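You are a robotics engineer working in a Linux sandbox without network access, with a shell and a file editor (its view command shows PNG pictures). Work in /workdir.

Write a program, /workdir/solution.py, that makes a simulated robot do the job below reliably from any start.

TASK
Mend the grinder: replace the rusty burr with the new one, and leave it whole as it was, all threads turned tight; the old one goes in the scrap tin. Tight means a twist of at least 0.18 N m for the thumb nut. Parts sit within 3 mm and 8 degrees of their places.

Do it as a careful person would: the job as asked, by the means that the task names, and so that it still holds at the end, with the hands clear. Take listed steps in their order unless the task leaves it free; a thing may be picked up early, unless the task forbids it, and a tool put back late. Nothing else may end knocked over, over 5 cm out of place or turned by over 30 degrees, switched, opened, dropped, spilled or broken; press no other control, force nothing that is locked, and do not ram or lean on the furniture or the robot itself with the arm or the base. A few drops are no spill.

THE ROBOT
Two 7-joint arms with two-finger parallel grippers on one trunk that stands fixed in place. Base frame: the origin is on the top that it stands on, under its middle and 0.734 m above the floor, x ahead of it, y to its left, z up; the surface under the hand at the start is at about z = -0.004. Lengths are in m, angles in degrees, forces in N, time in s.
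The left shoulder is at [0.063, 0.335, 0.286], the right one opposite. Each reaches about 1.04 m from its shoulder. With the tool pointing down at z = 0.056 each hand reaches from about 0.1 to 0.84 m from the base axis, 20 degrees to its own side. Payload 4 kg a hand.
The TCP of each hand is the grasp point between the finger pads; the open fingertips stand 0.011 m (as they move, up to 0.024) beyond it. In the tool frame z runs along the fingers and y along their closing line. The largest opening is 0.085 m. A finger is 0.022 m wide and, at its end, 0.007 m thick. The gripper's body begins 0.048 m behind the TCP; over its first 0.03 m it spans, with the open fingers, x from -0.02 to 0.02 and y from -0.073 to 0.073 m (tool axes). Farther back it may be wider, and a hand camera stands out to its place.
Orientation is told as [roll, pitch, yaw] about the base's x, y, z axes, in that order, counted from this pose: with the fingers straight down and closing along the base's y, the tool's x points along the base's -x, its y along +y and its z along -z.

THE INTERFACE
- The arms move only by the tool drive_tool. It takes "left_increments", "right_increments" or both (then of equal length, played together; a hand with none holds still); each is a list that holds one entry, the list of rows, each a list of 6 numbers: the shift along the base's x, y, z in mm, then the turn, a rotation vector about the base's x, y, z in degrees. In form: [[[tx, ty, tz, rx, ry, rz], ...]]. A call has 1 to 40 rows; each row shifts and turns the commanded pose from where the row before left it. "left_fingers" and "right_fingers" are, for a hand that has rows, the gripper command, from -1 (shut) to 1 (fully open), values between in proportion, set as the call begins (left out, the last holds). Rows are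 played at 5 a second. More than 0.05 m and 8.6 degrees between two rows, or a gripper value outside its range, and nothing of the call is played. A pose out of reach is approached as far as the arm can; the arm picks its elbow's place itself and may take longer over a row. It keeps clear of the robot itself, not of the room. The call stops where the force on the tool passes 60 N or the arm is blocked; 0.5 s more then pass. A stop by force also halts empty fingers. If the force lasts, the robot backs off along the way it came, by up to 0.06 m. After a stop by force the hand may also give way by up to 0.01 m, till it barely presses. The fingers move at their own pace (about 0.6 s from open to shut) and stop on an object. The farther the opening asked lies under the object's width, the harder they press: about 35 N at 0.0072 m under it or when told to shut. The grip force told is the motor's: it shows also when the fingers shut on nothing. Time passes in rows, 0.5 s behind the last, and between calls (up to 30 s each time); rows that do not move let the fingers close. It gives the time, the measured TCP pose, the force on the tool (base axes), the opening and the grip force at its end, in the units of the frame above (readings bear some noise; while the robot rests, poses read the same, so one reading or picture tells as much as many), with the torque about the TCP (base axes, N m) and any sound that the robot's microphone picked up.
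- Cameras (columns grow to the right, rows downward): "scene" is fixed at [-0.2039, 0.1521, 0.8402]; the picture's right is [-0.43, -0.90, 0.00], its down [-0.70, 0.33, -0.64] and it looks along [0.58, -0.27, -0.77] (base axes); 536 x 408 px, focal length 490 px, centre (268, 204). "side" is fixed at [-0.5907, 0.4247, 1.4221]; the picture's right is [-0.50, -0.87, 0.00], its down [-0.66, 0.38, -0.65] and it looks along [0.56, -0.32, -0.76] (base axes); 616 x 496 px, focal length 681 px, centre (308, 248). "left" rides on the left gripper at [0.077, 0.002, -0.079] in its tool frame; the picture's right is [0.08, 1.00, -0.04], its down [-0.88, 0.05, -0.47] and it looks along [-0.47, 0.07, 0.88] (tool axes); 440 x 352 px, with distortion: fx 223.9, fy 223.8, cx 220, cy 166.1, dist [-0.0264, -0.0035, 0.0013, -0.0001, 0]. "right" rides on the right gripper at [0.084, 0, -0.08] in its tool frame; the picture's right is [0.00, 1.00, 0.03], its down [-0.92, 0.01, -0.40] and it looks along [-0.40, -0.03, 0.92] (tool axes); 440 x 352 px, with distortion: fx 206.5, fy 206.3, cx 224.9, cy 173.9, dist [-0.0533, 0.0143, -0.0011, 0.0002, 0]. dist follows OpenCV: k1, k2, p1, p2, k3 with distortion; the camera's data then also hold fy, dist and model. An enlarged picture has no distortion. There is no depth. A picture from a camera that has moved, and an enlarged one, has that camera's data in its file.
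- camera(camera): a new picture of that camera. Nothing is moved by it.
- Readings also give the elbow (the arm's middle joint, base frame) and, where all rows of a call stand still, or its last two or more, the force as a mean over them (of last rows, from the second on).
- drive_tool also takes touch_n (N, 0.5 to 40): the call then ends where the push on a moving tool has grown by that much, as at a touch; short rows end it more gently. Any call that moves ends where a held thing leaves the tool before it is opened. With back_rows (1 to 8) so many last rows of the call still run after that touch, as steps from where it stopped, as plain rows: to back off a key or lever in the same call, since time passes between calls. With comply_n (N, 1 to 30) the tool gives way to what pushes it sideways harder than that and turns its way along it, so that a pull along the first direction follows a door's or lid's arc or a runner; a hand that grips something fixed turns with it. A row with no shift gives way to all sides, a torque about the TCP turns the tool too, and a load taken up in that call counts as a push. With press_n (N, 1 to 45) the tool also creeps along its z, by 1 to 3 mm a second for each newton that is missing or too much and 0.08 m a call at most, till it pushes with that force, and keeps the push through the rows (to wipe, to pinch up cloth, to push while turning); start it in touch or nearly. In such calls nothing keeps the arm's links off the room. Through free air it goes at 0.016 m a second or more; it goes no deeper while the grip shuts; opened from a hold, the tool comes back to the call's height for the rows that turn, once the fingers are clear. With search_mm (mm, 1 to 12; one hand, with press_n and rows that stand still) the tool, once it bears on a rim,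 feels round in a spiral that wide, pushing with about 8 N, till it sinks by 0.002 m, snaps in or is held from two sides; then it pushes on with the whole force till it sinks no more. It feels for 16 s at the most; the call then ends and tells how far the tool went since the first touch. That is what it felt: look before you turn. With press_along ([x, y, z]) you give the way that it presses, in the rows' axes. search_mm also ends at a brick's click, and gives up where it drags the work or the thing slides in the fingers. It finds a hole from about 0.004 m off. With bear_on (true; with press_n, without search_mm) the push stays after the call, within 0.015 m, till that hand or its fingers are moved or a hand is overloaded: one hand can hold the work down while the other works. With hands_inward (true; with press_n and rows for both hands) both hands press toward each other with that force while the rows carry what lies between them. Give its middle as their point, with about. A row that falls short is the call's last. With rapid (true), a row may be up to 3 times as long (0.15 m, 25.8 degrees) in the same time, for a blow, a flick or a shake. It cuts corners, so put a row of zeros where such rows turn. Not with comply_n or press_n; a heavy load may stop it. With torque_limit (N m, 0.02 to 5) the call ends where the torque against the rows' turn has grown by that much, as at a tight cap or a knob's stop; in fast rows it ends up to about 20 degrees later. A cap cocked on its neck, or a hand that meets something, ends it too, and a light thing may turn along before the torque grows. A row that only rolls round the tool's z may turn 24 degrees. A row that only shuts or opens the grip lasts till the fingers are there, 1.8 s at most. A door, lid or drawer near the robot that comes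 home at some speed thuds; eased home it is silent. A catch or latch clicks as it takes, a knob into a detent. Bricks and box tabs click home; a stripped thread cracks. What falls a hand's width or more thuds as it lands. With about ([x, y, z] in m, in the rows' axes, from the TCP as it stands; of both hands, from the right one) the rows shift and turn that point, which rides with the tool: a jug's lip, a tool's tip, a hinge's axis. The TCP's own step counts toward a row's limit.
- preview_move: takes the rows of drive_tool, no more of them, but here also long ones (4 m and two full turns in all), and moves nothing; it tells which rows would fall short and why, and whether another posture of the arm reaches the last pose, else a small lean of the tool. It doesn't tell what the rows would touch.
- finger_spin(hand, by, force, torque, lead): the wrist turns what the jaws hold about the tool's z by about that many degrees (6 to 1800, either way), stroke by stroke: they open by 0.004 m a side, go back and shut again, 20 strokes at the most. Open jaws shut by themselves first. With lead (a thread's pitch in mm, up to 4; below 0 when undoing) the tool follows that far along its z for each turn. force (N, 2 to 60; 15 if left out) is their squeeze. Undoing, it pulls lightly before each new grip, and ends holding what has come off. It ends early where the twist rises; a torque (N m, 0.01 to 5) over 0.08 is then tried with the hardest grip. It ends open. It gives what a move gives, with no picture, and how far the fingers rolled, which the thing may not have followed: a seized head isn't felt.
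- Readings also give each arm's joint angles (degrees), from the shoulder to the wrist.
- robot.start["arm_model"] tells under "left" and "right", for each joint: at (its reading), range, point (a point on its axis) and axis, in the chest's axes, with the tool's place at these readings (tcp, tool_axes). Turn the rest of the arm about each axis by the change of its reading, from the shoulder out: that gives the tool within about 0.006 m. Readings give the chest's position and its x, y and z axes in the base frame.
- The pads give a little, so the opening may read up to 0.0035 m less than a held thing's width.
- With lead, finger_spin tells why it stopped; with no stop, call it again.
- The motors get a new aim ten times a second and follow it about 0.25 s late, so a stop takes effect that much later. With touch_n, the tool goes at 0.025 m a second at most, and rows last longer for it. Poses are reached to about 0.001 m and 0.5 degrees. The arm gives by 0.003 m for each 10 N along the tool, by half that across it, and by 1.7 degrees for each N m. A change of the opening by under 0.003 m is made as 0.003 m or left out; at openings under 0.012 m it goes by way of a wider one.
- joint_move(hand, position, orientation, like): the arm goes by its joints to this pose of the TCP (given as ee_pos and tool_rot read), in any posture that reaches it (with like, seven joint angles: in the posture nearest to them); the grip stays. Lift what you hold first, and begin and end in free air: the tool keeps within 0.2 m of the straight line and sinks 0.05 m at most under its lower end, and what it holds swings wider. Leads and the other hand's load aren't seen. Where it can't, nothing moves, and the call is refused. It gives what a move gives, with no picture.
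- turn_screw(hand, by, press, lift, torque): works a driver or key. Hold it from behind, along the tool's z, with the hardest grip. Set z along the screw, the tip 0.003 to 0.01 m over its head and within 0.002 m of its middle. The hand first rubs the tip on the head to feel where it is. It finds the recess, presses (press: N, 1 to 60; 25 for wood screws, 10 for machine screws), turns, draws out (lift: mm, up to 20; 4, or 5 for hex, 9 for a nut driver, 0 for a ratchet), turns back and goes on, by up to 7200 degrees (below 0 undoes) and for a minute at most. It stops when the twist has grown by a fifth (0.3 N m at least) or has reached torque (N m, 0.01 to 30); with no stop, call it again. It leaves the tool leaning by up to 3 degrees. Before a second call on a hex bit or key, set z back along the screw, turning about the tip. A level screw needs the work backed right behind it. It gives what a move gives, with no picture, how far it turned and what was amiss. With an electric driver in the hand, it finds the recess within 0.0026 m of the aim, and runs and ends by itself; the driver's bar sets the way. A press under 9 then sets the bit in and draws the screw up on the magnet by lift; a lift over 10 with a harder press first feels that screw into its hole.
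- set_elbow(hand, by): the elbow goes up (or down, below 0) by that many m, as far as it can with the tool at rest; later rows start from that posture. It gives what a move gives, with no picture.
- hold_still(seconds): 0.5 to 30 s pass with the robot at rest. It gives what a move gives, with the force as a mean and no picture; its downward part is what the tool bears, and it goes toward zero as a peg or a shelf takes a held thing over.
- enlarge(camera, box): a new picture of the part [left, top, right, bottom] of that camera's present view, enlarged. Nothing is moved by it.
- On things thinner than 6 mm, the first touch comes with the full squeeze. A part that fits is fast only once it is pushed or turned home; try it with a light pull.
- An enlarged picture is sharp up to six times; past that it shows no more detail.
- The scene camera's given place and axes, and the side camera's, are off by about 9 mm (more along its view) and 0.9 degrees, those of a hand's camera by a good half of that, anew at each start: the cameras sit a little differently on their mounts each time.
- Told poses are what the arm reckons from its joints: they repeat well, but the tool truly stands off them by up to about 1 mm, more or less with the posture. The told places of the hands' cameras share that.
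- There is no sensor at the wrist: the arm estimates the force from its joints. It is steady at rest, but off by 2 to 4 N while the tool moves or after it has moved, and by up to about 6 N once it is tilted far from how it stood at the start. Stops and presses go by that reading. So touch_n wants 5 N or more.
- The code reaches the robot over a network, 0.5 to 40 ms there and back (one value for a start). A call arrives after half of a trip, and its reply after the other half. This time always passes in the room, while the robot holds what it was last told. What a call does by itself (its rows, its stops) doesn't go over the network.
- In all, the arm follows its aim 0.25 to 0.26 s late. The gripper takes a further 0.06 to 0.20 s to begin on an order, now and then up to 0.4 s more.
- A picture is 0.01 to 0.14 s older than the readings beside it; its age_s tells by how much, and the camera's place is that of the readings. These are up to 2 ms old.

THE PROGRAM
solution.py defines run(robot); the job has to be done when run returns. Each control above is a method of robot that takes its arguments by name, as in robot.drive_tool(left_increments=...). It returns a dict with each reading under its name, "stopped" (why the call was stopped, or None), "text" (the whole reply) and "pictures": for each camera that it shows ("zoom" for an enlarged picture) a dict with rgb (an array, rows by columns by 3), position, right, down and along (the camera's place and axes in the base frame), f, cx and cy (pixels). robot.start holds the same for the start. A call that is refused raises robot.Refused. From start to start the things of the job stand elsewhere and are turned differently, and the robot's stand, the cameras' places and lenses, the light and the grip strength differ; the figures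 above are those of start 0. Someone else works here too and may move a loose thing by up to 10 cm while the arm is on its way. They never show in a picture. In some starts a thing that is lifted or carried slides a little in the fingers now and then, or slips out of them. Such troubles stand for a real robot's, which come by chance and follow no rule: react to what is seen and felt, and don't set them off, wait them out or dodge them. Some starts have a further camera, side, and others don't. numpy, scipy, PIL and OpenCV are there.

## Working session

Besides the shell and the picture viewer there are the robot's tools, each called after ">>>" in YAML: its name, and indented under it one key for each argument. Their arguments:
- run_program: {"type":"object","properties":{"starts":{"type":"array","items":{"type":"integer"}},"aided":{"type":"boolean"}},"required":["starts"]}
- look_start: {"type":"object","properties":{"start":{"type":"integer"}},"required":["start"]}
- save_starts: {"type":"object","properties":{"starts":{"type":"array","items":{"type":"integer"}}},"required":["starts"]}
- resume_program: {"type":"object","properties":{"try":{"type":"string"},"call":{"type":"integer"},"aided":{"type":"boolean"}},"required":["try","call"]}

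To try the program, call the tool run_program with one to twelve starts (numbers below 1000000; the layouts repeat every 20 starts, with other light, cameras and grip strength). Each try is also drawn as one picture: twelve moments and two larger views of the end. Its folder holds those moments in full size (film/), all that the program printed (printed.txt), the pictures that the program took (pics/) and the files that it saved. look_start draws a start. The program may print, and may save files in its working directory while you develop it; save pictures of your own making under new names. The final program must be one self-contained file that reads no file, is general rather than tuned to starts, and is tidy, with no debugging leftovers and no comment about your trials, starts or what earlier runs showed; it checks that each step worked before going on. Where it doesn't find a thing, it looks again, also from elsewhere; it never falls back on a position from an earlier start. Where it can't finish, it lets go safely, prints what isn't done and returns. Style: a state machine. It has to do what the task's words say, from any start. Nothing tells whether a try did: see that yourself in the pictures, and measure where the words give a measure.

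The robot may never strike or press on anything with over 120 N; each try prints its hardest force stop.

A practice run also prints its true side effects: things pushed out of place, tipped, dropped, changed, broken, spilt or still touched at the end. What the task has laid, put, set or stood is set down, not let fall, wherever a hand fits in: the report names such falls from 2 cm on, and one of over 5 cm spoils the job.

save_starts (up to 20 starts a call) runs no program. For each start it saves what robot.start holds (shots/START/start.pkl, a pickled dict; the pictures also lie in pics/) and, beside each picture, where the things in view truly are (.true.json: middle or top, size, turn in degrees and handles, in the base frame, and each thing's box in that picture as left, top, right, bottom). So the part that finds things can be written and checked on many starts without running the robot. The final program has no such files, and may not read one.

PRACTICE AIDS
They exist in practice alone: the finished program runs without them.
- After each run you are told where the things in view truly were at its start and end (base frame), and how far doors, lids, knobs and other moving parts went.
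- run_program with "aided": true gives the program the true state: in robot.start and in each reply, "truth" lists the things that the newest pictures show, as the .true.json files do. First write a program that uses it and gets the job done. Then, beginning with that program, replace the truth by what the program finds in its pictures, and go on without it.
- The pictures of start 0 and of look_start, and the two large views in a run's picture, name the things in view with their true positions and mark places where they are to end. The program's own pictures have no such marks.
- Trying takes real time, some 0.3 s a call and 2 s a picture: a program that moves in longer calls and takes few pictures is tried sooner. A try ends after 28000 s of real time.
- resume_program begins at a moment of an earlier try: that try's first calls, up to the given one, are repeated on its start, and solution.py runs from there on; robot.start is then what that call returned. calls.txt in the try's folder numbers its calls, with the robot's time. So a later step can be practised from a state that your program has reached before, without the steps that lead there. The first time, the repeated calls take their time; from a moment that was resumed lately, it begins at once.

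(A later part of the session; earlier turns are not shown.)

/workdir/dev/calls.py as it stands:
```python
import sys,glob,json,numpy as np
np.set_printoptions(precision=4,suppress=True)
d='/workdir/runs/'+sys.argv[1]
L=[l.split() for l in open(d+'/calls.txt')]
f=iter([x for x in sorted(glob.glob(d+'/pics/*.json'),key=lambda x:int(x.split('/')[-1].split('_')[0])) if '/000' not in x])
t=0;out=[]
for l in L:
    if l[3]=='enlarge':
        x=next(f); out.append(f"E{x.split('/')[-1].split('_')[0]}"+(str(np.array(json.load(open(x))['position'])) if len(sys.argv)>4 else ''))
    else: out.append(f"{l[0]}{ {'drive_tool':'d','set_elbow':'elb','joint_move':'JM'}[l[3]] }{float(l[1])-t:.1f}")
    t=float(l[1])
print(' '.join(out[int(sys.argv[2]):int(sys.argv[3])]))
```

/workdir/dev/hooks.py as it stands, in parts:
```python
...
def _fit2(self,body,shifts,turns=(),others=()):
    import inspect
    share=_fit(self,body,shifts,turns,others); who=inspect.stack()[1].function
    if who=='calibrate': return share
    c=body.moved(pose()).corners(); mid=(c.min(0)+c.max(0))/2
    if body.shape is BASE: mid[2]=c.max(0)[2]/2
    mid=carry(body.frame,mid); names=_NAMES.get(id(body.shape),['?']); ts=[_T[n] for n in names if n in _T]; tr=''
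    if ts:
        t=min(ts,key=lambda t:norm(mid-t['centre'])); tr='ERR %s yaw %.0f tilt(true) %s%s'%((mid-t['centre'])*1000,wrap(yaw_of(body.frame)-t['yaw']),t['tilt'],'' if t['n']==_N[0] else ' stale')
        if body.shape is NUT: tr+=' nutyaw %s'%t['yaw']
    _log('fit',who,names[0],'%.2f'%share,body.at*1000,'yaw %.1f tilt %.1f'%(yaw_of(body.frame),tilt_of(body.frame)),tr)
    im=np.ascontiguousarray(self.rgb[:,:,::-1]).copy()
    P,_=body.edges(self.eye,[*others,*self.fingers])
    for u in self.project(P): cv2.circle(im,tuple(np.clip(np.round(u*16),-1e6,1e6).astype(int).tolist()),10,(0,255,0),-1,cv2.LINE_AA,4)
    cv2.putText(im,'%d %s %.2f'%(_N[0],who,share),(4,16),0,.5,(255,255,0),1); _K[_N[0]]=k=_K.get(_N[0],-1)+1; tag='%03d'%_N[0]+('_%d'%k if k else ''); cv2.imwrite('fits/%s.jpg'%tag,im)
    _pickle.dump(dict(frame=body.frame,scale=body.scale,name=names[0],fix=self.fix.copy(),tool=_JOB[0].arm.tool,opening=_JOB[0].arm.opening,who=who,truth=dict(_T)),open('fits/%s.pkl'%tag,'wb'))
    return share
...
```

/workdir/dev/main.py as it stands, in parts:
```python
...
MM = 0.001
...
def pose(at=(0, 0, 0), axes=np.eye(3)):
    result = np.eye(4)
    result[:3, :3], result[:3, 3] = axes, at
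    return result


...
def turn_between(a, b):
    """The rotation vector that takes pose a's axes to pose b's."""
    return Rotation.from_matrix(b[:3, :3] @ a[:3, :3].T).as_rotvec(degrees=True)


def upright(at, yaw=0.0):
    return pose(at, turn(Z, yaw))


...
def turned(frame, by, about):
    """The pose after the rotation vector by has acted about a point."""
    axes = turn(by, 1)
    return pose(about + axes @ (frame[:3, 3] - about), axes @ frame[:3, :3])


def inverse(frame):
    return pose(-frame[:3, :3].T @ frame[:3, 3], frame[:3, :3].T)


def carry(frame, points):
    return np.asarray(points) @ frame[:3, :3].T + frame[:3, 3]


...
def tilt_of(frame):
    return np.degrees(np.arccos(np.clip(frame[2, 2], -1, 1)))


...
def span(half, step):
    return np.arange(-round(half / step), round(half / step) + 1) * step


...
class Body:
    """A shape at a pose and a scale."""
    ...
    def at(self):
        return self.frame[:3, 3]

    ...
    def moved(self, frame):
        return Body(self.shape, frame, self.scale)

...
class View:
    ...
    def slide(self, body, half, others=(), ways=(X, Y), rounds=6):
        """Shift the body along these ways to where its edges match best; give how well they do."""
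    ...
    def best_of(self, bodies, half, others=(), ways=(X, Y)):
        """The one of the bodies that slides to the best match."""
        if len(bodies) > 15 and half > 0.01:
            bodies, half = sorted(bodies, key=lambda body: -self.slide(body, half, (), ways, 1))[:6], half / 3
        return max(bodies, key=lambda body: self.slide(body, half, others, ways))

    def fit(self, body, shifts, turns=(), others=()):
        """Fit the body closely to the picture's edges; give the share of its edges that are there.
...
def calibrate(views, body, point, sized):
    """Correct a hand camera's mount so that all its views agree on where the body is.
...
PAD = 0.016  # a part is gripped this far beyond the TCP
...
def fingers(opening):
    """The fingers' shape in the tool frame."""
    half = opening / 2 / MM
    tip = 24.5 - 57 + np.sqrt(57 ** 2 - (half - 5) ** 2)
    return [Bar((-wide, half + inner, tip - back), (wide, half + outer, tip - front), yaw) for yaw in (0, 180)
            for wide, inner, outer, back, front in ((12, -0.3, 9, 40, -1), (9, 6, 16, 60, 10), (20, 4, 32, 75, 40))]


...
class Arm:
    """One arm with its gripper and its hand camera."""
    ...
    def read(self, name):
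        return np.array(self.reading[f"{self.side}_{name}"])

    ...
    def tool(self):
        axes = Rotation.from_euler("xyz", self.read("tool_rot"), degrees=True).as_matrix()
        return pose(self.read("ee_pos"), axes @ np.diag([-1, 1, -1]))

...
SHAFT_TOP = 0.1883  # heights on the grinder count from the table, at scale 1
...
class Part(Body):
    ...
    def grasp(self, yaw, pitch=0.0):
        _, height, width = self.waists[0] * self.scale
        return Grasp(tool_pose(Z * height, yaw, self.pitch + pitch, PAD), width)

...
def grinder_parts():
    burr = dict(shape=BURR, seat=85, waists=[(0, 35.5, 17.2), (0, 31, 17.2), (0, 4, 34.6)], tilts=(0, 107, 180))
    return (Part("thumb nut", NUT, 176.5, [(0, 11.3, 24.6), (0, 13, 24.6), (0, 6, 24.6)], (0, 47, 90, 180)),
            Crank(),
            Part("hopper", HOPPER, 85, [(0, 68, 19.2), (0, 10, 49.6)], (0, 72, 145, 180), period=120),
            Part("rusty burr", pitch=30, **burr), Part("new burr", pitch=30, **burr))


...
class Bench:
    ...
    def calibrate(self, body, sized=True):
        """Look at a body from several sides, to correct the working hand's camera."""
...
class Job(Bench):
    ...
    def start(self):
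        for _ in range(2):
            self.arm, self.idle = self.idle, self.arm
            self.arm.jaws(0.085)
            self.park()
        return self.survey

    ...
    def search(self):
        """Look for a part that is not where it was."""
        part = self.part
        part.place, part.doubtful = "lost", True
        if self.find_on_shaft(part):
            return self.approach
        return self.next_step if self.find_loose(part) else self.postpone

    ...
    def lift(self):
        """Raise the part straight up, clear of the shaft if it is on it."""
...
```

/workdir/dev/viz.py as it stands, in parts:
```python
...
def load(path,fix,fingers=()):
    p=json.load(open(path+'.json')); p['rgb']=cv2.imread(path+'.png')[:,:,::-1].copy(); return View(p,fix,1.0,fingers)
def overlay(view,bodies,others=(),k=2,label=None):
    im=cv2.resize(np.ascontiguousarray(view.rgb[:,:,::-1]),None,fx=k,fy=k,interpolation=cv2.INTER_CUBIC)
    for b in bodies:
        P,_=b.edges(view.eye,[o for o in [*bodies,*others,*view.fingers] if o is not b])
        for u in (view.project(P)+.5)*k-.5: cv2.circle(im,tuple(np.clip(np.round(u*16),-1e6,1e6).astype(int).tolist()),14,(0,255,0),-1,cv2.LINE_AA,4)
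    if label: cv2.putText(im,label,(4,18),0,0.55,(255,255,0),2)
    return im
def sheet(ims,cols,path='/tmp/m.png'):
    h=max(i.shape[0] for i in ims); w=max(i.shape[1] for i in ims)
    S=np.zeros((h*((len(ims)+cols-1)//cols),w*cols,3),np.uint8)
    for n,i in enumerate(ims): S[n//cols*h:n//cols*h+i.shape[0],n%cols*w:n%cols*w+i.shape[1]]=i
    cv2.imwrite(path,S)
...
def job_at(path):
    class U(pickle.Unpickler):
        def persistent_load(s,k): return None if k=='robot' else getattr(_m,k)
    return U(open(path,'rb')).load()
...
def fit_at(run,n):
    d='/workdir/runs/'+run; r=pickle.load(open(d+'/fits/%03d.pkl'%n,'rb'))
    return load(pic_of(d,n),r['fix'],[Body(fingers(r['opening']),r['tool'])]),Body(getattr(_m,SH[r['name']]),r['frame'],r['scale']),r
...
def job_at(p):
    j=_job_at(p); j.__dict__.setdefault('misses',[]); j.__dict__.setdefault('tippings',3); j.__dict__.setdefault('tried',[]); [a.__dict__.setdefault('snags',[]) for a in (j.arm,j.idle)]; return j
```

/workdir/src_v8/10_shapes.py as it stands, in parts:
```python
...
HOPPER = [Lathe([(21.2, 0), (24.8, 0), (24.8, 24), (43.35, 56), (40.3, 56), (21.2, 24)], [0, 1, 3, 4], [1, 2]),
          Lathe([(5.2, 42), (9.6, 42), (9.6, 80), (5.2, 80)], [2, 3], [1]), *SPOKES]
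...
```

View /tmp/m.png

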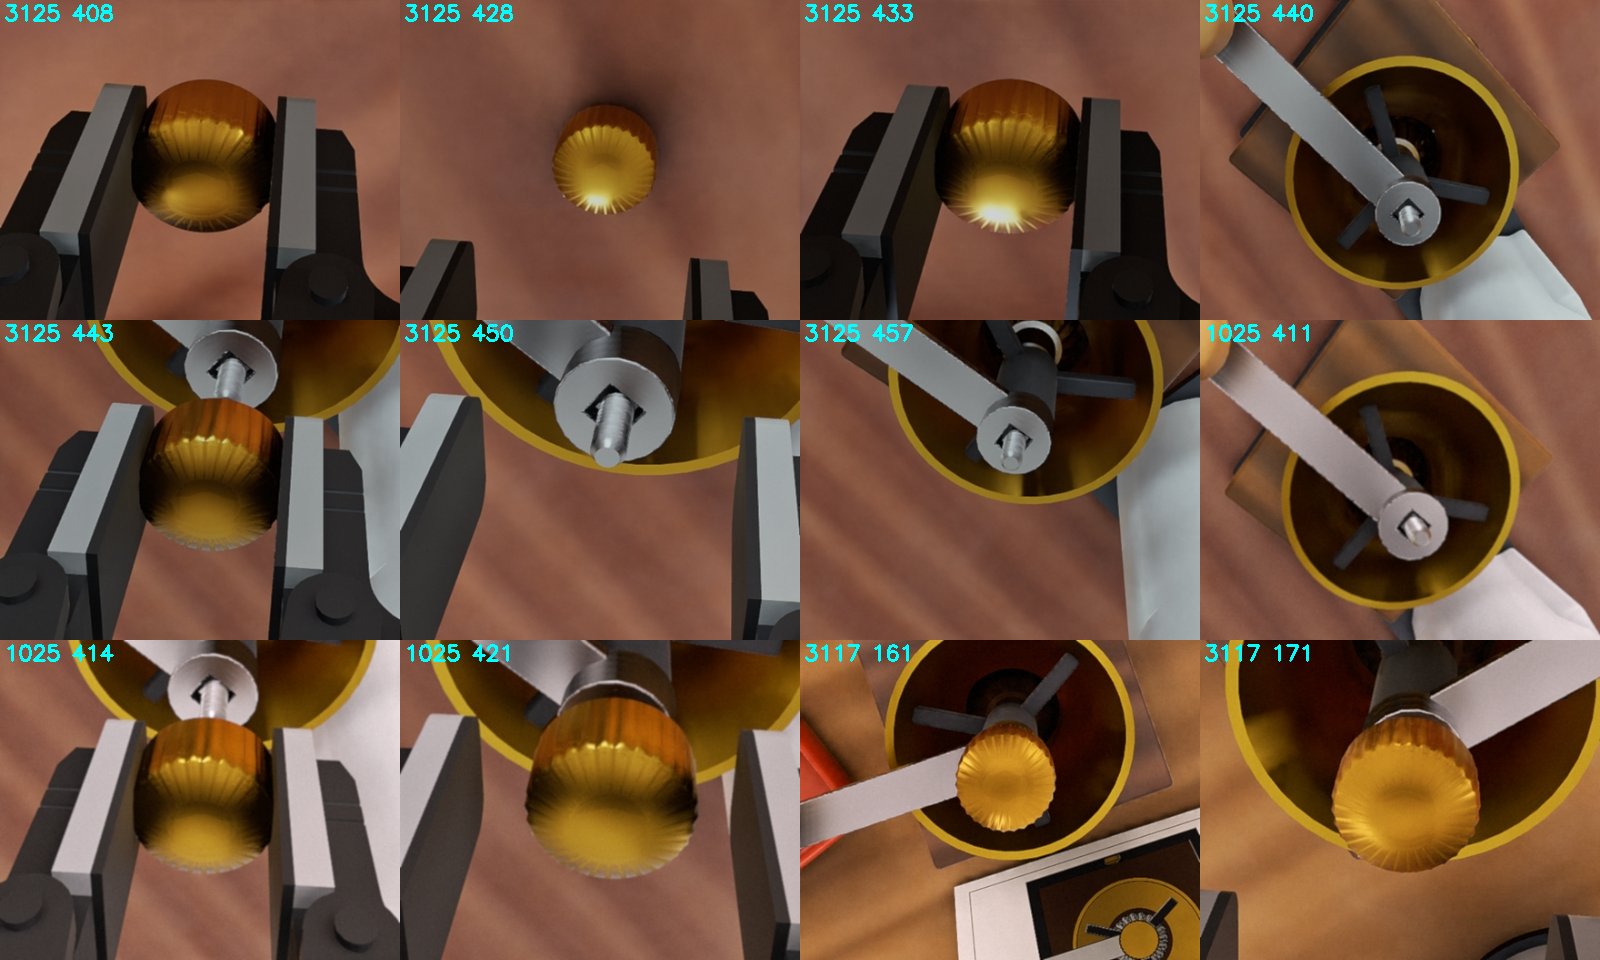

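```bash
cd /workdir && cat src/20_vision.py; cat dev/viz.py; python dev/calls.py 048_start3125 45 130 p
```

```text
# ---------------------------------------------------------------- vision

LIKELY = 0.43  # the share of a part's edges that shows that it is where it is expected
DISTINCT = 0.15  # the least contrast in colour that a part has with what is round it
SURE = 0.9  # the sum of the two that shows a part anywhere


class Body:
    """A shape at a pose and a scale."""

    def __init__(self, shape, frame, scale=1.0):
        self.shape, self.frame, self.scale = shape, frame, scale

    def local(self, points):
        return carry(inverse(self.frame), points) / self.scale

    def holds(self, points):
        points = self.local(points)
        return np.any([solid.holds(points) for solid in self.shape], 0)

    def distance(self, points):
        points = self.local(points)
        return np.min([solid.distance(points) for solid in self.shape], 0) * self.scale

    def corners(self):
        return carry(self.frame, np.vstack([solid.corners() for solid in self.shape]) * self.scale)

    @property
    def at(self):
        return self.frame[:3, 3]

    @property
    def middle(self):
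        corners = self.corners()
        return (corners.min(0) + corners.max(0)) / 2

    @property
    def radius(self):
        return norm(self.corners() - self.middle).max()

    @property
    def bottom(self):
        return self.corners()[:, 2].min()

    @property
    def top(self):
        return self.corners()[:, 2].max()

    def moved(self, frame):
        return Body(self.shape, frame, self.scale)

    def resting(self, axes):
        """The pose with these axes in which the body rests on the origin."""
        body = self.moved(pose(axes=axes))
        return pose(-np.r_[body.middle[:2], body.bottom], axes)

    def edges(self, eye, others=(), step=1.2 * MM):
        """The points and directions of the edges that an eye sees past the other bodies."""
        found = [edge for solid in self.shape for edge in solid.edges(self.local(eye), step)]
        points = carry(self.frame, np.vstack([edge[0] for edge in found]) * self.scale)
        along = np.vstack([edge[1] for edge in found]) @ self.frame[:3, :3].T
        for body in (self, *others):
            rays = points[:, None] + unit(eye - points)[:, None] * np.geomspace(0.6 * MM, 0.1, 50)[:, None]
            seen = ~body.holds(rays).any(1)
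            points, along = points[seen], along[seen]
        return points, along


class View:
    """An undistorted picture.  It shares with its camera fix, the mount's correction (a shift,
    then a turn in rad), and white, the colour cast."""

    def __init__(self, picture, fix, white=1.0, fingers=()):
        self.rgb, self.f = picture["rgb"], picture["f"]
        self.fix, self.white, self.fingers = fix, white, list(fingers)
        self.centre = np.array([picture["cx"], picture["cy"]]) - 0.5
        self.size = np.array(self.rgb.shape[1::-1])
        self.told = pose(picture["position"], np.array([picture[k] for k in ("right", "down", "along")]).T)

    @property
    def frame(self):
        return self.told @ pose(self.fix[:3], Rotation.from_rotvec(-self.fix[3:]).as_matrix())

    @property
    def eye(self):
        return self.frame[:3, 3]

    def project(self, points):
        points = carry(inverse(self.frame), points)
        return points[..., :2] / np.maximum(points[..., 2:], 1e-3) * self.f + self.centre

    def onto(self, pixels, height):
        """Where the pixels' rays meet a level plane."""
        flat = (np.asarray(pixels, float) - self.centre) / self.f
        rays = np.concatenate([flat, np.ones_like(flat[..., :1])], -1) @ self.frame[:3, :3].T
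        return self.eye + rays * (height - self.eye[2]) / np.minimum(rays[..., 2:], -1e-3)

    def shows(self, pixels, border=2):
        return np.all((pixels >= border) & (pixels < self.size - 1 - border), -1)

    def normals(self, points, along):
        return unit(self.project(points + 1e-4 * along) - self.project(points))[:, ::-1] * [1, -1]

    def sample(self, image, points):
        """The image's values where the points are seen, and which of them are in the picture."""
        pixels = self.project(points)
        u, v = np.moveaxis(np.clip(np.round(pixels), 0, self.size - 1).astype(int), -1, 0)
        return image[v, u], self.shows(pixels)

    def covered(self, bodies):
        """The mask of the pixels that these bodies take up."""
        mask = np.zeros(self.rgb.shape[:2], np.uint8)
        for body in bodies:
            for piece in (piece for solid in body.shape for piece in solid.pieces):
                corners = carry(body.frame, piece * body.scale)
                pixels = np.clip(self.project(corners), -20000, 20000).round().astype(np.int32)
                if np.all((corners - self.eye) @ self.frame[:3, 2] > 0.01):
                    cv2.fillConvexPoly(mask, cv2.convexHull(pixels), 1)
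        return mask

    def free_of(self, bodies):
        """Which pixels lie well outside these bodies and the fingers."""
        return cv2.dilate(self.covered([*bodies, *self.fingers]), np.ones((9, 9))) == 0

    @property
    def colours(self):
        return cv2.blur((self.rgb / self.white).astype(np.float32), (3, 3))

    @cached_property
    def smooth(self):
        return cv2.GaussianBlur(np.sqrt((self.rgb.astype(np.float32) + 10) * 245), (0, 0), 0.9)

    @cached_property
    def slopes(self):
        dx, dy = (cv2.Sobel(self.smooth, cv2.CV_32F, *order) for order in ((1, 0), (0, 1)))
        channel = np.hypot(dx, dy).argmax(2)[..., None]
        return [np.take_along_axis(slope, channel, 2)[..., 0] for slope in (dx, dy)]

    @cached_property
    def grain(self):
        """The slope, in grey levels a pixel, that grain and wood figure reach."""
        return max(1.2, 2.5 * np.percentile(np.hypot(*self.slopes), 35) / 8)

    @cached_property
    def edge_distance(self):
        """For each of eight directions, the pixels' distance from the nearest such edge."""
        dx, dy = self.slopes
        edge = cv2.Canny(dx.astype(np.int16), dy.astype(np.int16), 8 * self.grain, 16 * self.grain,
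                         L2gradient=True) > 0
        angle = np.degrees(np.arctan2(dy, dx))
        return np.array([cv2.distanceTransform((~edge | (abs(wrap(angle - 22.5 * k, 180)) > 22)).astype(np.uint8),
                                               cv2.DIST_L2, 3) for k in range(8)])

    def match(self, body, shifts, slack, others=(), step=2.5 * MM):
        """How well the body's edges lie on the picture's, from 0 to 1, for each shift."""
        points, along = body.edges(self.eye, [*others, *self.fingers], step)
        if len(points) < 8:
            return np.zeros(len(shifts))
        normals = self.normals(points, along)
        kind = np.round(bearing(normals.T) / 22.5).astype(int) % 8
        slack = max(1.8, slack * self.f / norm(body.frame[:3, 3] - self.eye))
        scores = []
        for some in np.array_split(shifts, len(shifts) // 4000 + 1):
            pixels = self.project(points + some[:, None])
            u, v = np.clip(np.round(pixels), 0, self.size - 1).astype(int).transpose(2, 0, 1)
            near = np.maximum(0, 1 - self.edge_distance[kind, v, u] / slack)
            scores.append((near * self.shows(pixels)).mean(1))
        return np.concatenate(scores)

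    def edge_offsets(self, pixels, normals, reach):
        """The distance along each normal to the best edge, and whether there is one."""
        steps = span(reach + 1, 0.5)
        u, v = (pixels[:, None] + steps[:, None] * normals[:, None]).astype(np.float32).transpose(2, 0, 1)
        dx, dy = (cv2.remap(slope, u, v, cv2.INTER_CUBIC) / 8 for slope in self.slopes)
        across = abs(dx * normals[:, :1] + dy * normals[:, 1:])
        before, here, after = across[:, :-2], across[:, 1:-1], across[:, 2:]
        peak = (here >= before) & (here > after) & (here > self.grain) & (here > 0.8 * np.hypot(dx, dy)[:, 1:-1])
        worth = peak * np.sqrt(here) * np.exp(-(steps[1:-1] / reach) ** 2)
        best = np.arange(len(pixels)), worth.argmax(1)
        fine = 0.25 * (after - before)[best] / np.maximum((2 * here - before - after)[best], 1e-6)
        return steps[1:-1][best[1]] + fine, peak[best] & self.shows(pixels)

    def slide(self, body, half, others=(), ways=(X, Y), rounds=6):
        """Shift the body along these ways to where its edges match best; give how well they do."""
        step = max(half / 7, 0.5 * MM)
        for _ in range(rounds):
            shifts = grid(*[span(half, step)] * len(ways)) @ np.array(ways)
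            scores = self.match(body, shifts, max(1.5 * step, MM), others)
            body.frame = shifted(body.frame, shifts[scores.argmax()])
            if step < 0.7 * MM:
                break
            half, step = 2 * step, max(step / 2.5, 0.5 * MM)
        return scores.max()

    def best_of(self, bodies, half, others=(), ways=(X, Y)):
        """The one of the bodies that slides to the best match."""
        if len(bodies) > 15 and half > 0.01:
            bodies, half = sorted(bodies, key=lambda body: -self.slide(body, half, (), ways, 1))[:6], half / 3
        return max(bodies, key=lambda body: self.slide(body, half, others, ways))

    def fit(self, body, shifts, turns=(), others=()):
        """Fit the body closely to the picture's edges; give the share of its edges that are there.

        It may move along the vectors shifts and turn about the vectors turns, by about their lengths.
        """
        freedom = np.array([[*v, 0, 0, 0] for v in shifts] + [[0, 0, 0, *np.radians(v)] for v in turns]).T
        total, share = np.zeros(freedom.shape[1]), 0.0
        blur = max(1.2, 0.35 * MM * self.f / norm(body.middle - self.eye))
        for reach in blur * np.array([4.5, 3, 3, 2, 1.6, 1.6]):
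            points, along = body.edges(self.eye, [*others, *self.fingers])
            if len(points) < 12:
                return 0.0
            normals, pixels = self.normals(points, along), self.project(points)
            gaps, found = self.edge_offsets(pixels, normals, reach)
            seen, middle = carry(inverse(self.frame), points), points.mean(0)
            pull = np.c_[normals, -(normals * seen[:, :2]).sum(1) / seen[:, 2]] * self.f / seen[:, 2:]
            pull = pull @ self.frame[:3, :3].T
            rows, gaps = np.c_[pull, np.cross(points - middle, pull)][found] @ freedom, gaps[found]
            step = np.zeros_like(total)
            for _ in range(5):
                weighted = rows.T / (1 + ((gaps - rows @ step) / (0.35 * reach)) ** 2) / blur ** 2
                step = np.linalg.solve(weighted @ rows + np.eye(len(step)), weighted @ gaps - total)
            total += step
            change = freedom @ step
            body.frame = shifted(turned(body.frame, np.degrees(change[3:]), middle), change[:3])
            share = (abs(gaps - rows @ step) < blur).sum() / max(self.shows(pixels).sum(), 0.7 * len(points))
        return share

    def tip_about(self, body, others):
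        """The body, tipped and turned step by step for as long as clearly more of its edges are then seen."""
        share = self.fit(body, np.eye(3) * MM, (), others)
        while True:
            twists, found = np.array([9 * X, 9 * Y, 20 * body.frame[:3, 2]]), []
            for twist in (0 * Z, *twists, *-twists):
                trial = body.moved(turned(body.frame, twist, body.middle))
                self.slide(trial, 0.005, others, (X, Y, 0.6 * Z))
                found.append((self.fit(trial, np.eye(3) * 0.002, np.eye(3) * 4, others), trial))
            better, trial = max(found, key=lambda entry: entry[0])
            if better < share + 0.07:
                return body, share
            body, share = trial, better


def calibrate(views, body, point, sized):
    """Correct a hand camera's mount so that all its views agree on where the body is.

    point is the best seen point of the body, in its own frame.  With sized, the body's scale
    and height are known.  Gives the views' remaining disagreement.
    """
    fix = views[0].fix
    guess = np.r_[carry(body.frame, point * body.scale), body.scale, np.zeros(6)]
    doubt = np.r_[0.1, 0.1, (0.5 * MM, 0.001) if sized else (0.02, 0.05), [6 * MM] * 3, [0.01] * 3]

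    def misses(x):
        fix[:] = x[4:]
        seen = np.array([sight for _, sight in sights])
        gaps = seen - np.array([carry(inverse(view.frame), x[:3]) for view, _ in sights]) / x[3]
        depths = unit(seen) * (unit(seen) * gaps).sum(1, keepdims=True)
        return gaps - depths * (1 - body.radius / norm(seen))[:, None]

    for half in (0.025, 0.007, 0.001):
        sights = []
        for view in views:
            seen = body.moved(body.frame)
            view.slide(seen, half, ways=(*view.frame[:3, :2].T, unit(body.middle - view.eye)))
            if view.fit(seen, np.eye(3) * 0.01, np.eye(3) * (half > 0.01)) > LIKELY:
                sights.append((view, carry(inverse(view.frame) @ seen.frame, point * body.scale) / body.scale))
        if len(sights) < max(3, len(views) - 1):
            return np.inf
        best = least_squares(lambda x: np.r_[misses(x).ravel() / (0.12 * MM), (x - guess) / doubt], guess,
                             x_scale=MM, loss="soft_l1", f_scale=2).x
        worst = norm(misses(best)).max()
        body.scale = best[3]
        body.frame = shifted(body.frame, best[:3] - carry(body.frame, point * body.scale))
    return worst
import sys; sys.path.insert(0,'/workdir/dev')
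from main import *
import json,pickle,glob
np.set_printoptions(precision=2,suppress=True,linewidth=200)
def load(path,fix,fingers=()):
    p=json.load(open(path+'.json')); p['rgb']=cv2.imread(path+'.png')[:,:,::-1].copy(); return View(p,fix,1.0,fingers)
def overlay(view,bodies,others=(),k=2,label=None):
    im=cv2.resize(np.ascontiguousarray(view.rgb[:,:,::-1]),None,fx=k,fy=k,interpolation=cv2.INTER_CUBIC)
    for b in bodies:
        P,_=b.edges(view.eye,[o for o in [*bodies,*others,*view.fingers] if o is not b])
        for u in (view.project(P)+.5)*k-.5: cv2.circle(im,tuple(np.clip(np.round(u*16),-1e6,1e6).astype(int).tolist()),14,(0,255,0),-1,cv2.LINE_AA,4)
    if label: cv2.putText(im,label,(4,18),0,0.55,(255,255,0),2)
    return im
def sheet(ims,cols,path='/tmp/m.png'):
    h=max(i.shape[0] for i in ims); w=max(i.shape[1] for i in ims)
    S=np.zeros((h*((len(ims)+cols-1)//cols),w*cols,3),np.uint8)
    for n,i in enumerate(ims): S[n//cols*h:n//cols*h+i.shape[0],n%cols*w:n%cols*w+i.shape[1]]=i
    cv2.imwrite(path,S)
import main as _m
_m.TIN=TIN=tray(111,85)
def job_at(path):
    class U(pickle.Unpickler):
        def persistent_load(s,k): return None if k=='robot' else getattr(_m,k)
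    return U(open(path,'rb')).load()
def pic_of(d,n):
    calls=[int(l.split()[0].strip(':.')) for l in open(d+'/calls.txt') if 'enlarge' in l]
    return sorted(glob.glob(d+'/pics/*zoom.png'),key=lambda p:int(p.split('/')[-1].split('_')[0]))[calls.index(n) if n in calls else int(np.argmin(abs(np.array(calls)-n)))][:-4]
SH={'thumb nut':'NUT','grinder crank':'CRANK','brass hopper':'HOPPER','burr':'BURR','grinder base':'BASE'}
def fit_at(run,n):
    d='/workdir/runs/'+run; r=pickle.load(open(d+'/fits/%03d.pkl'%n,'rb'))
    return load(pic_of(d,n),r['fix'],[Body(fingers(r['opening']),r['tool'])]),Body(getattr(_m,SH[r['name']]),r['frame'],r['scale']),r
Bar.pieces=cached_property(lambda s:[s.corners()]); Bar.pieces.__set_name__(Bar,"pieces")
def upd(j):
    j.visited=[]
    j.known[0]=Limb(STAND,pose())
    for p,q in zip(j.parts,grinder_parts()):
        for k,v in q.__dict__.items(): p.__dict__.setdefault(k,v)
        p.lies=q.lies; p.__class__=type(q)
    return j
def bname(b): return getattr(b,'name',None) or next((k for k in 'STAND LEAFLET CASE BASE'.split() if getattr(_m,k) is b.shape),type(b).__name__)
_job_at=job_at
def job_at(p):
    j=_job_at(p); j.__dict__.setdefault('misses',[]); j.__dict__.setdefault('tippings',3); j.__dict__.setdefault('tried',[]); [a.__dict__.setdefault('snags',[]) for a in (j.arm,j.idle)]; return j
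46d1.7 E059[ 0.2506 -0.0169  0.5084] E060[ 0.2506 -0.0169  0.5084] 49d10.8 50d2.0 51d2.0 52d1.9 53d2.0 E068[-0.0014  0.2294  0.4044] 55d2.3 56d2.1 57d2.1 58d1.9 E074[0.1358 0.1236 0.3341] 60d3.9 E077[0.0575 0.2227 0.3835] 62d3.9 E079[0.0108 0.1326 0.3343] 64d2.0 E082[0.0112 0.1322 0.3845] E083[0.0112 0.1321 0.3845] E084[0.0112 0.1321 0.3845] E085[0.0111 0.1321 0.3845] 69d2.6 70d2.5 E089[-0.0057  0.2504  0.3301] E090[-0.0057  0.2504  0.3301] 73d1.2 74d3.2 75d0.9 76d2.0 77d1.3 78d1.7 79d1.1 80d1.1 81d1.7 82d0.9 83d1.6 84d1.2 85d1.1 86d1.6 87d1.1 88d1.7 89d1.1 90d1.1 91d1.6 92d1.4 93d1.6 94d1.2 95d1.1 96d1.6 97d1.4 98d1.6 99d1.1 100d1.2 101d1.6 102d1.7 103d1.9 104d1.1 105d1.2 106d1.6 107d1.5 108d1.8 109d1.1 110d1.2 111d1.6 112d1.8 113d1.6 114d1.1 115d1.2 116d1.6 117d1.1 118d1.8 119d1.1 120d1.1 121d1.7 122d1.5 123d1.7 124d1.1 125d1.1 126d1.6 127d1.0 128d1.6 129d1.1 130d1.0
```

>>> save_starts:
  starts: [3125]

```text
shots/3125: start.pkl, pics/000_scene.true.json, pics/000_right.true.json, pics/000_left.true.json, pics/000_side.true.json
```

```bash
cd /workdir/dev && sed -n '/^NUT/,/^$/p' ../src/10_shapes.py | head -20; cat > r3125.py <<'E'
from viz import *
d='/workdir/runs/048_start3125/pics/'
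S=pickle.load(open('/workdir/shots/3125/start.pkl','rb'))
class R: start=S
arm=Arm(R,'left'); fix=arm.fix
def V(i,op):
    v=load(d+'%03d_zoom'%i,fix); tool=v.told@inverse(arm.lens.told); v.fingers=[Body(fingers(op),tool)]; v.tool=tool; return v
hop=Body(HOPPER,upright([0.055,0.193,-0.002+.085*.975]),.975)
vs=[V(i,.085) for i in (68,74,77,79,82)]
print(calibrate(vs,hop,Z*.7*hop.moved(pose()).top/hop.scale,False),hop.at*1000,hop.scale,fix*1000)
nut,crank,*_=grinder_parts(); nut.scale=crank.scale=hop.scale; table=hop.at[2]-.085*hop.scale; print('table',table)
v=V(428,.04); nut.frame=upright(np.r_[v.tool[:2,3],table]); v.slide(nut,.01); print(v.fit(nut,np.diag([.002,.002,.0005])),nut.at*1000)
g=nut.grasp(0).tool; ims=[overlay(v,[nut],k=1)]
for i in (408,417,433,443):
    v=V(i,.0225); tool=v.tool; held=tool@inverse(g); (ahead,across,along),pads=tool[:3,:3].T,carry(tool,Z*PAD)
    for lean,half in ((0,1.5*MM),(18,.008)):
        trials=[nut.moved(turned(held,across*a,pads)) for a in span(lean,3)]
        seen=v.best_of(trials,half,(),(0.4*ahead,Z))
        share=v.fit(seen,.5*MM*np.array([ahead,.5*across,along]),[.15*ahead,50*nut.radius*across])
        print(i,lean,'%.2f'%share,(inverse(tool)@seen.frame)[:3,3]*1000,'tilt %.1f'%tilt_of(seen.frame),seen.at*1000); ims.append(overlay(v,[seen],k=1,label='%d %d'%(i,lean)))
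v=V(450,.04); print('tool 450',v.tool[:3,3]*1000,'nut foot',(v.tool@inverse(g))[:3,3]*1000,'seat',(table+.1765*hop.scale)*1000,'top',(table+SHAFT_TOP*hop.scale)*1000)
sheet(ims,3)
E
python r3125.py
```

```text
NUT = [Lathe([(3, 0), (8.6, 0), (8.6, 3), (12.5, 4.2), (12.5, 15), (11.4, 16), (5, 18.5), (0, 18.5), (0, 14), (3, 14)],
             [0, 1, 3, 4], [1, 3, 5])]
CRANK = [Lathe([(0, 0), (10.1, 0), (10.1, 11), (0, 11)], [1, 2], [1]),
         Lathe([(0, 3.5), (5.3, 3.5), (6.2, 9), (11, 13.5), (11, 25.5), (9.3, 28), (4.5, 31), (0, 31)],
               [3, 4], [2, 3, 5], x=80),
         Bar((8, -6.85, 0), (85, 6.85, 3.5)), *(Bar((-3.5, -3.5, 11), (3.5, 3.5, 11), yaw) for yaw in (0, 90))]
SPOKES = [Bar((10, -2.6, 47), (34, 2.6, 51), yaw) for yaw in (90, 210, 330)]
HOPPER = [Lathe([(21.2, 0), (24.8, 0), (24.8, 24), (43.35, 56), (40.3, 56), (21.2, 24)], [0, 1, 3, 4], [1, 2]),
          Lathe([(5.2, 42), (9.6, 42), (9.6, 80), (5.2, 80)], [2, 3], [1]), *SPOKES]
BURR = [Lathe([(5.2, 0), (17.3, 0), (17.3, 8), (10.8, 20.3), (8.6, 21), (8.6, 37.7), (8, 38.5), (5.2, 38.5)],
              [0, 1, 2, 3, 5, 7], [2, 4])]
BASE = [Lathe([(25.5, 85), (29.7, 85), (29.7, 92.5), (25.5, 92.5)], [1, 2, 3], []),
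        Lathe([(0, 85), (4.6, 85), (4.6, 165), (3, 165), (3, 177), (3, 187), (2, 188.3), (0, 188.3)], [6], [1, 4])]
CASE = [Bar((-65, -65, 0), (65, 65, 10)), Bar((-58, -58, 10), (58, 58, 85))]
LEAFLET = [Bar((-210, 0, 0), (210, 4, 305), lean=-29.8), Bar((-210, 0, 0), (210, 193, 4)),
           Bar((-190, 60, 0), (190, 193, 110)), Bar((-190, 110, 110), (190, 170, 200))]
STAND = [Lathe([(0, 0), (51, 0), (51, 30), (0, 30)], [], []), Bar((-45, -34, 20), (36, 31, 100)),
         Bar((-100, -34, 95), (72, 29, 115)), Bar((-40, -65, 100), (40, 25, 900), yaw=90, lean=-14),
         *(Bar((10, y - 50, 0), (110, y + 50, 200)) for y in (-330, 330))]
0.0001470437751035832 [ 54.72 193.96  77.5 ] 0.998629633988982 [ 5.74 -2.12 -8.59 -4.22  3.7   4.14]
table -0.00738324333759903
0.8803418803418803 [255.01  34.47  -7.31]
408 0 0.30 [ 0.05 -0.01 25.86] tilt 2.7 [200.74  47.21  31.73]
408 18 0.59 [-4.12 -0.19 21.05] tilt 2.7 [197.81  50.49  36.34]
417 0 0.32 [ 0.08  0.   25.91] tilt 2.9 [246.53  31.91  36.01]
417 18 0.58 [-3.04 -0.18 20.24] tilt 5.9 [249.85  32.58  41.53]
433 0 0.37 [-0.47  0.03 26.73] tilt 2.0 [259.24  40.81  31.46]
433 18 0.53 [-2.32 -0.3  21.3 ] tilt 11.4 [257.92  39.19  36.81]
443 0 0.41 [-0.03 -0.15 26.38] tilt 2.4 [ 49.15 188.4  190.95]
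443 18 0.55 [-2.19 -0.36 20.45] tilt 8.5 [ 50.82 190.11 196.79]
tool 450 [ 49.53 189.7  200.12] nut foot [ 48.93 188.62 172.86] seat 168.87488706145626 top 180.65871674252625
```

View /tmp/m.png

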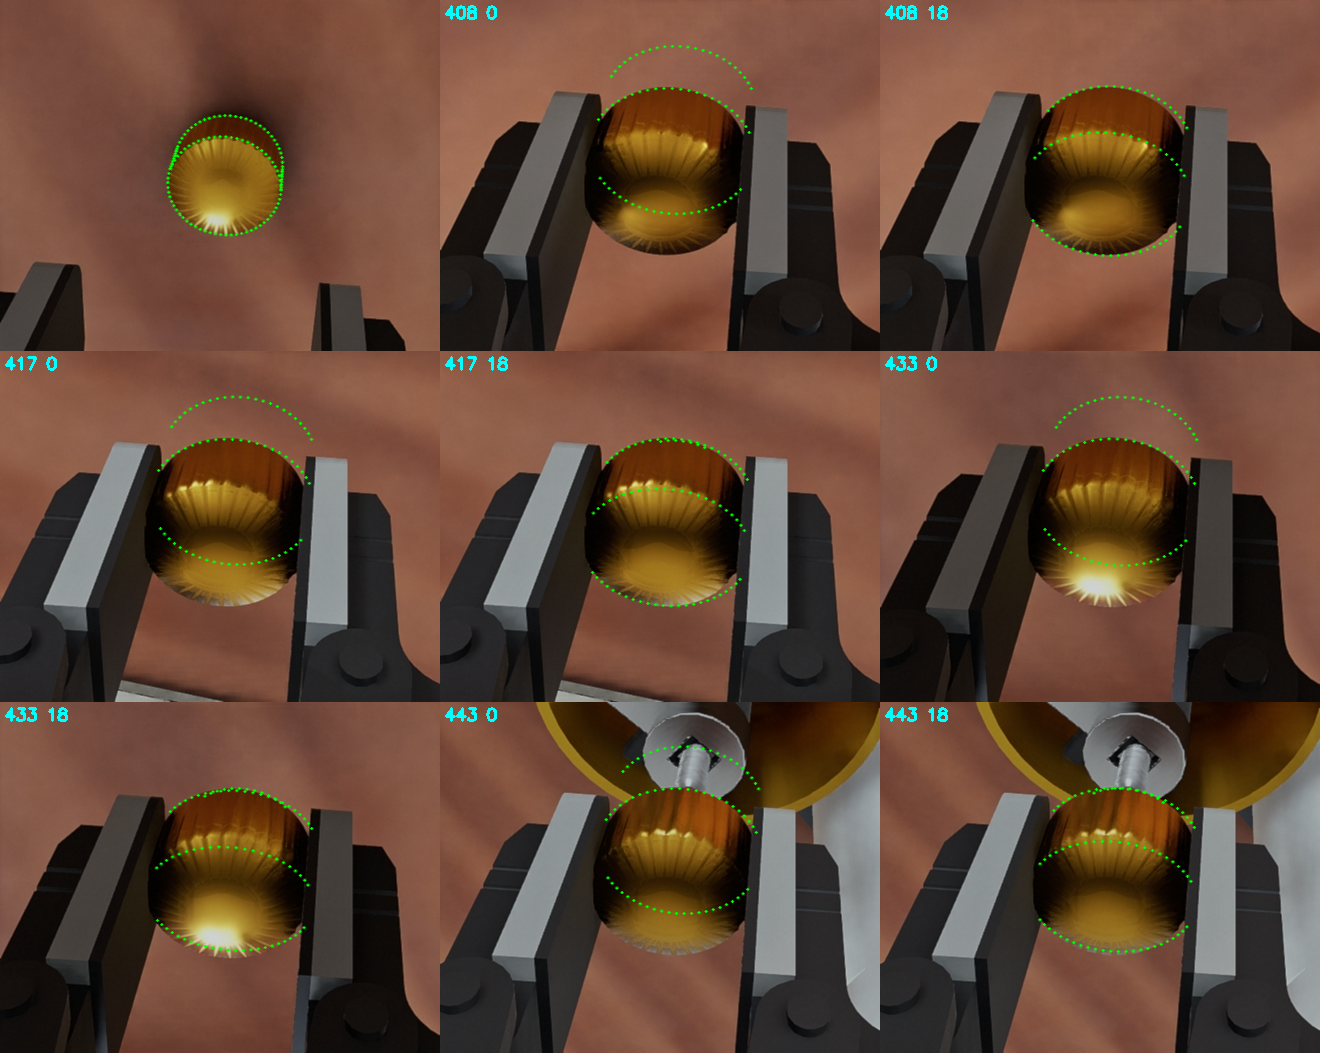

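```bash
cd /workdir/dev && cat > calstat.py <<'E'
import glob,re,collections,numpy as np
np.set_printoptions(precision=1,suppress=True,linewidth=200)
D=collections.defaultdict(list); F=[]
for d in sorted(glob.glob('/workdir/runs/0*_start*')):
    try: T=open(d+'/log.txt').read()
    except: continue
    m=re.search(r'FRONT.*table (\S+)',T); c=re.search(r'CAL (\d) worst (\S+) fix \[(.*?)\] \[(.*?)\] at .* s (\S+)',T)
    if m and c:
        s=int(d.split('start')[1]); D[s%20].append((s,float(m[1]),float(c[5]))); F.append(np.array((c[3]+' '+c[4]).split(),float))
for k in sorted(D): print(k,'table',np.array([x[1] for x in D[k]]),'scale %.3f..%.3f'%(min(x[2] for x in D[k]),max(x[2] for x in D[k])))
F=np.array(F); print(len(F),F.std(0),abs(F).max(0))
E
python calstat.py; ls -d ../runs/*/state | wc -l; ls -d ../runs/*/pics | wc -l; cat ../shots/3125/pics/000_left.true.json | head -c 900
```

```text
0 table [ 1.8  0.7  0.6 -0.3  0.   0.5] scale 0.973..0.980
1 table [-1.4 -1.2  0.9  1.2 -1.4  0.6] scale 1.029..1.039
2 table [-0.7  1.2  0.3] scale 1.030..1.035
3 table [-0.8 -0.8  1.3 -0.2] scale 1.004..1.012
4 table [-0.3 -0.9  1.4] scale 0.965..0.968
5 table [ 0.4 -1.1] scale 0.995..0.998
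6 table [-2.  -1.9 -1.9  0.2] scale 0.989..0.997
7 table [-0.8  0.3  1.5] scale 1.023..1.030
8 table [-0.3 -0.5 -1. ] scale 0.977..0.979
9 table [ 1.8  3.4 -1. ] scale 1.034..1.041
10 table [ 1.6  0.3 -0.4  0.1] scale 0.974..0.979
11 table [-0.2 -0.1 -1.6 -2.  -2.2] scale 1.025..1.031
12 table [0.1 0.1] scale 1.000..1.001
13 table [-0.9 -1.5 -0.4 -0.2  1.1] scale 0.997..1.006
14 table [-0.1  0.9 -1.1] scale 0.973..0.978
15 table [ 2.3  0.5 -1.6  0.1 -0.1] scale 0.969..0.978
16 table [-0.7  0.2] scale 0.970..0.974
17 table [ 2.2 -0.3  0.6 -0.3  1.2] scale 1.022..1.031
18 table [-1.2] scale 0.962..0.962
19 table [-1.  -1.8 -0.7] scale 1.016..1.019
72 [3.3 3.5 6.  0.3 0.4 0.3] [ 8.7  9.3 19.8  0.9  0.9  1. ]
60
82
{"time_s": 0.0, "things": [{"name": "grinder base", "centre": [0.055, 0.193, 0.088], "size": [0.13, 0.13, 0.188], "yaw": -77.0, "tilt": 0, "foot_top_z": [-0.006, 0.181]}, {"name": "burr", "centre": [0.162, 0.274, 0.013], "size": [0.036, 0.036, 0.038], "yaw": -90.0, "tilt": 0, "foot_top_z": [-0.006, 0.032], "box": [144, -10, 157, -6]}, {"name": "brass hopper", "centre": [0.055, 0.193, 0.118], "size": [0.086, 0.086, 0.08], "yaw": -77.0, "tilt": 0, "foot_top_z": [0.078, 0.158]}, {"name": "grinder crank", "centre": [0.064, 0.154, 0.173], "size": [0.101, 0.022, 0.031], "yaw": -77.0, "tilt": 0, "foot_top_z": [0.158, 0.189]}, {"name": "thumb nut", "centre": [0.055, 0.193, 0.179], "size": [0.025, 0.025, 0.018], "yaw": -77.0, "tilt": 0, "foot_top_z": [0.169, 0.188]}, {"name": "rusty burr", "centre": [0.055, 0.193, 0.097], "size": [0.036, 0.036, 0.038], "yaw": -77.0, "tilt": 0, "foot_top_z": [0.07
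```

```bash
cd /workdir/dev && cat >> r3125.py <<'E'
print('-----')
a=json.load(open(d+'000_left.json')); print(a['position'],S['pictures']['left']['position'],S['left_ee_pos'],S['left_tool_rot'],arm.lens.told[:3,3]*1000)
ims=[]
for i,op in ((68,.085),(74,.085),(77,.085),(79,.085),(82,.085),(90,.0396),(428,.0396),(433,.0225),(443,.0225),(450,.0396)):
    v=V(i,op); print(i,v.tool[:3,3]*1000,Rotation.from_matrix(v.tool[:3,:3]@np.diag([-1,1,-1])).as_euler('xyz',degrees=True))
    if i>85: ims.append(overlay(v,[Body(fingers(op)[::3],v.tool)],k=1,label=str(i)))
    else: ims.append(overlay(v,[hop],k=1,label=str(i)))
sheet(ims[1:],3)
E
python r3125.py | sed -n '/-----/,$p'
```

```text
-----
[0.2967, 0.4458, 0.5112] [0.3  0.45 0.51] [0.3754, 0.4439, 0.4338] [0.0, 0.0, 0.0] [ 78.7   1.9 -77.4]
68 [ -5.45 154.   323.86] [ -0.81   2.36 -90.8 ]
74 [ 60.21 127.2  253.73] [ -0.62   2.23 179.34]
77 [ 53.45 194.08 276.96] [ -1.19  30.43 -91.08]
79 [ 86.32 128.89 253.88] [-0.67  2.27 -0.69]
82 [ 86.59 128.72 303.93] [-0.51  2.37 -0.68]
90 [ 49.59 199.01 249.54] [ -0.63   2.37 -40.82]
428 [259.34  39.29  72.47] [  -0.69    2.27 -121.56]
433 [259.17  40.16  58.18] [  -0.68    2.27 -121.54]
443 [ 49.45 189.47 217.3 ] [-0.71  2.25 49.11]
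450 [ 49.53 189.7  200.12] [-0.53  2.53 49.18]
```

View /tmp/m.png

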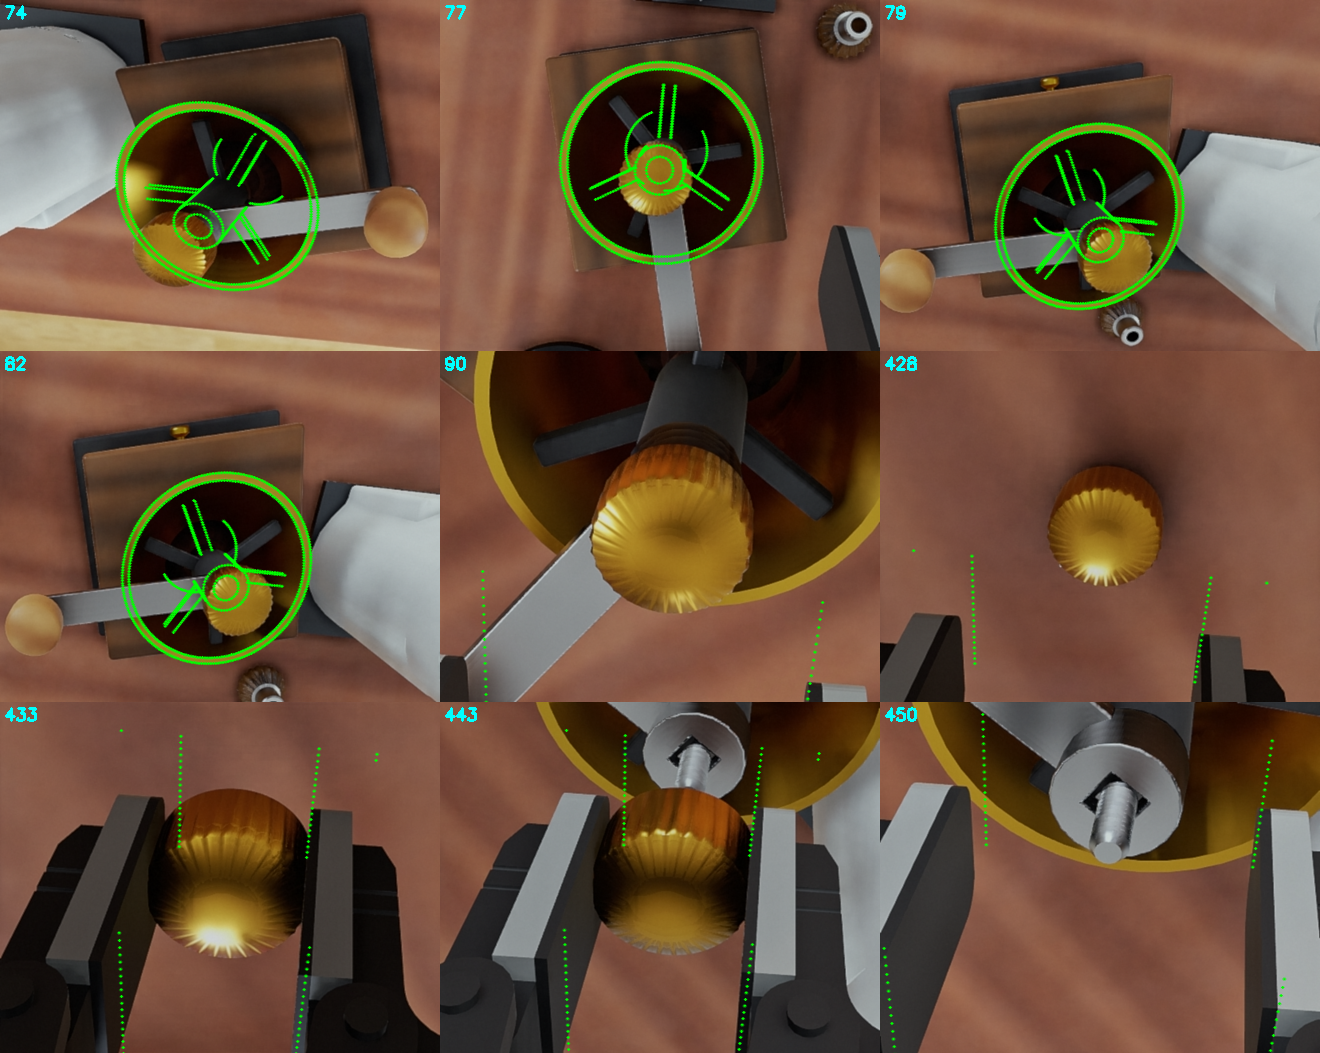

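```bash
cd /workdir/dev && cat ../runs/048_start3125/pics/000_left.json | cut -c1-400; echo; cat ../runs/048_start3125/pics/079_zoom.json; echo; cat ../runs/048_start3125/pics/074_zoom.json; echo; python - <<'E'
from viz import *
np.set_printoptions(precision=4)
import os
for d in sorted(glob.glob('/workdir/runs/044*'))[:5]:
    f=sorted(glob.glob(d+'/state/*lift.pkl'))[0]; j=job_at(f); n=int(os.path.basename(f)[:3])
    k=[int(os.path.basename(x)[:3]) for x in sorted(glob.glob(d+'/fits/???.pkl'))]; k=[x for x in k if x>n][0]
    v,b,r=fit_at(d.split('/')[-1],k); L=inverse(r['tool'])@v.told
    print(j.arm.side,L[:3,3]*1000,j.arm.lens.told[:3,3]*1000,turn_between(L,j.arm.lens.told))
E
```

```text
{"position": [0.2967, 0.4458, 0.5112], "right": [-0.1113, 0.9938, 0.0092], "down": [0.8591, 0.0915, 0.5036], "along": [0.4995, 0.064, -0.8639], "f": 195.0, "cx": 233.2, "cy": 177.9, "fy": 195.5, "dist": [-0.0434, 0.0104, 0.0016, -0.0005, 0], "model": "radial", "age_s": 0.015}

{"position": [0.0108, 0.1326, 0.3343], "right": [-0.0994, 0.9951, 0.002], "down": [0.8794, 0.0869, 0.468], "along": [0.4655, 0.0483, -0.8837], "f": 448.6, "cx": 98.0, "cy": 325.5, "age_s": 0.033}
{"position": [0.1358, 0.1236, 0.3341], "right": [0.0998, -0.995, 0.0028], "down": [-0.8791, -0.0868, 0.4688], "along": [-0.4662, -0.0493, -0.8833], "f": 503.8, "cx": 409.6, "cy": 264.5, "age_s": 0.044}
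right [ 76.9469   1.389  -75.8956] [ 77.1028   1.5654 -75.9   ] [0.055  0.0119 0.0709]
right [ 83.6538  -0.1207 -78.3999] [ 77.5      5.329  -73.8908] [ 3.9732 -5.084   0.4975]
right [ 84.4369   2.7285 -76.3954] [ 84.6   2.7 -76.6] [ 0.0029 -0.099  -0.0761]
right [ 80.6329   0.0604 -73.2408] [ 80.8283   0.1    -73.459 ] [-0.1024 -0.1405 -0.0415]
right [ 78.512   -2.9753 -77.6053] [ 78.236   -2.9359 -77.8586] [-0.0576 -0.1135 -0.0303]
```

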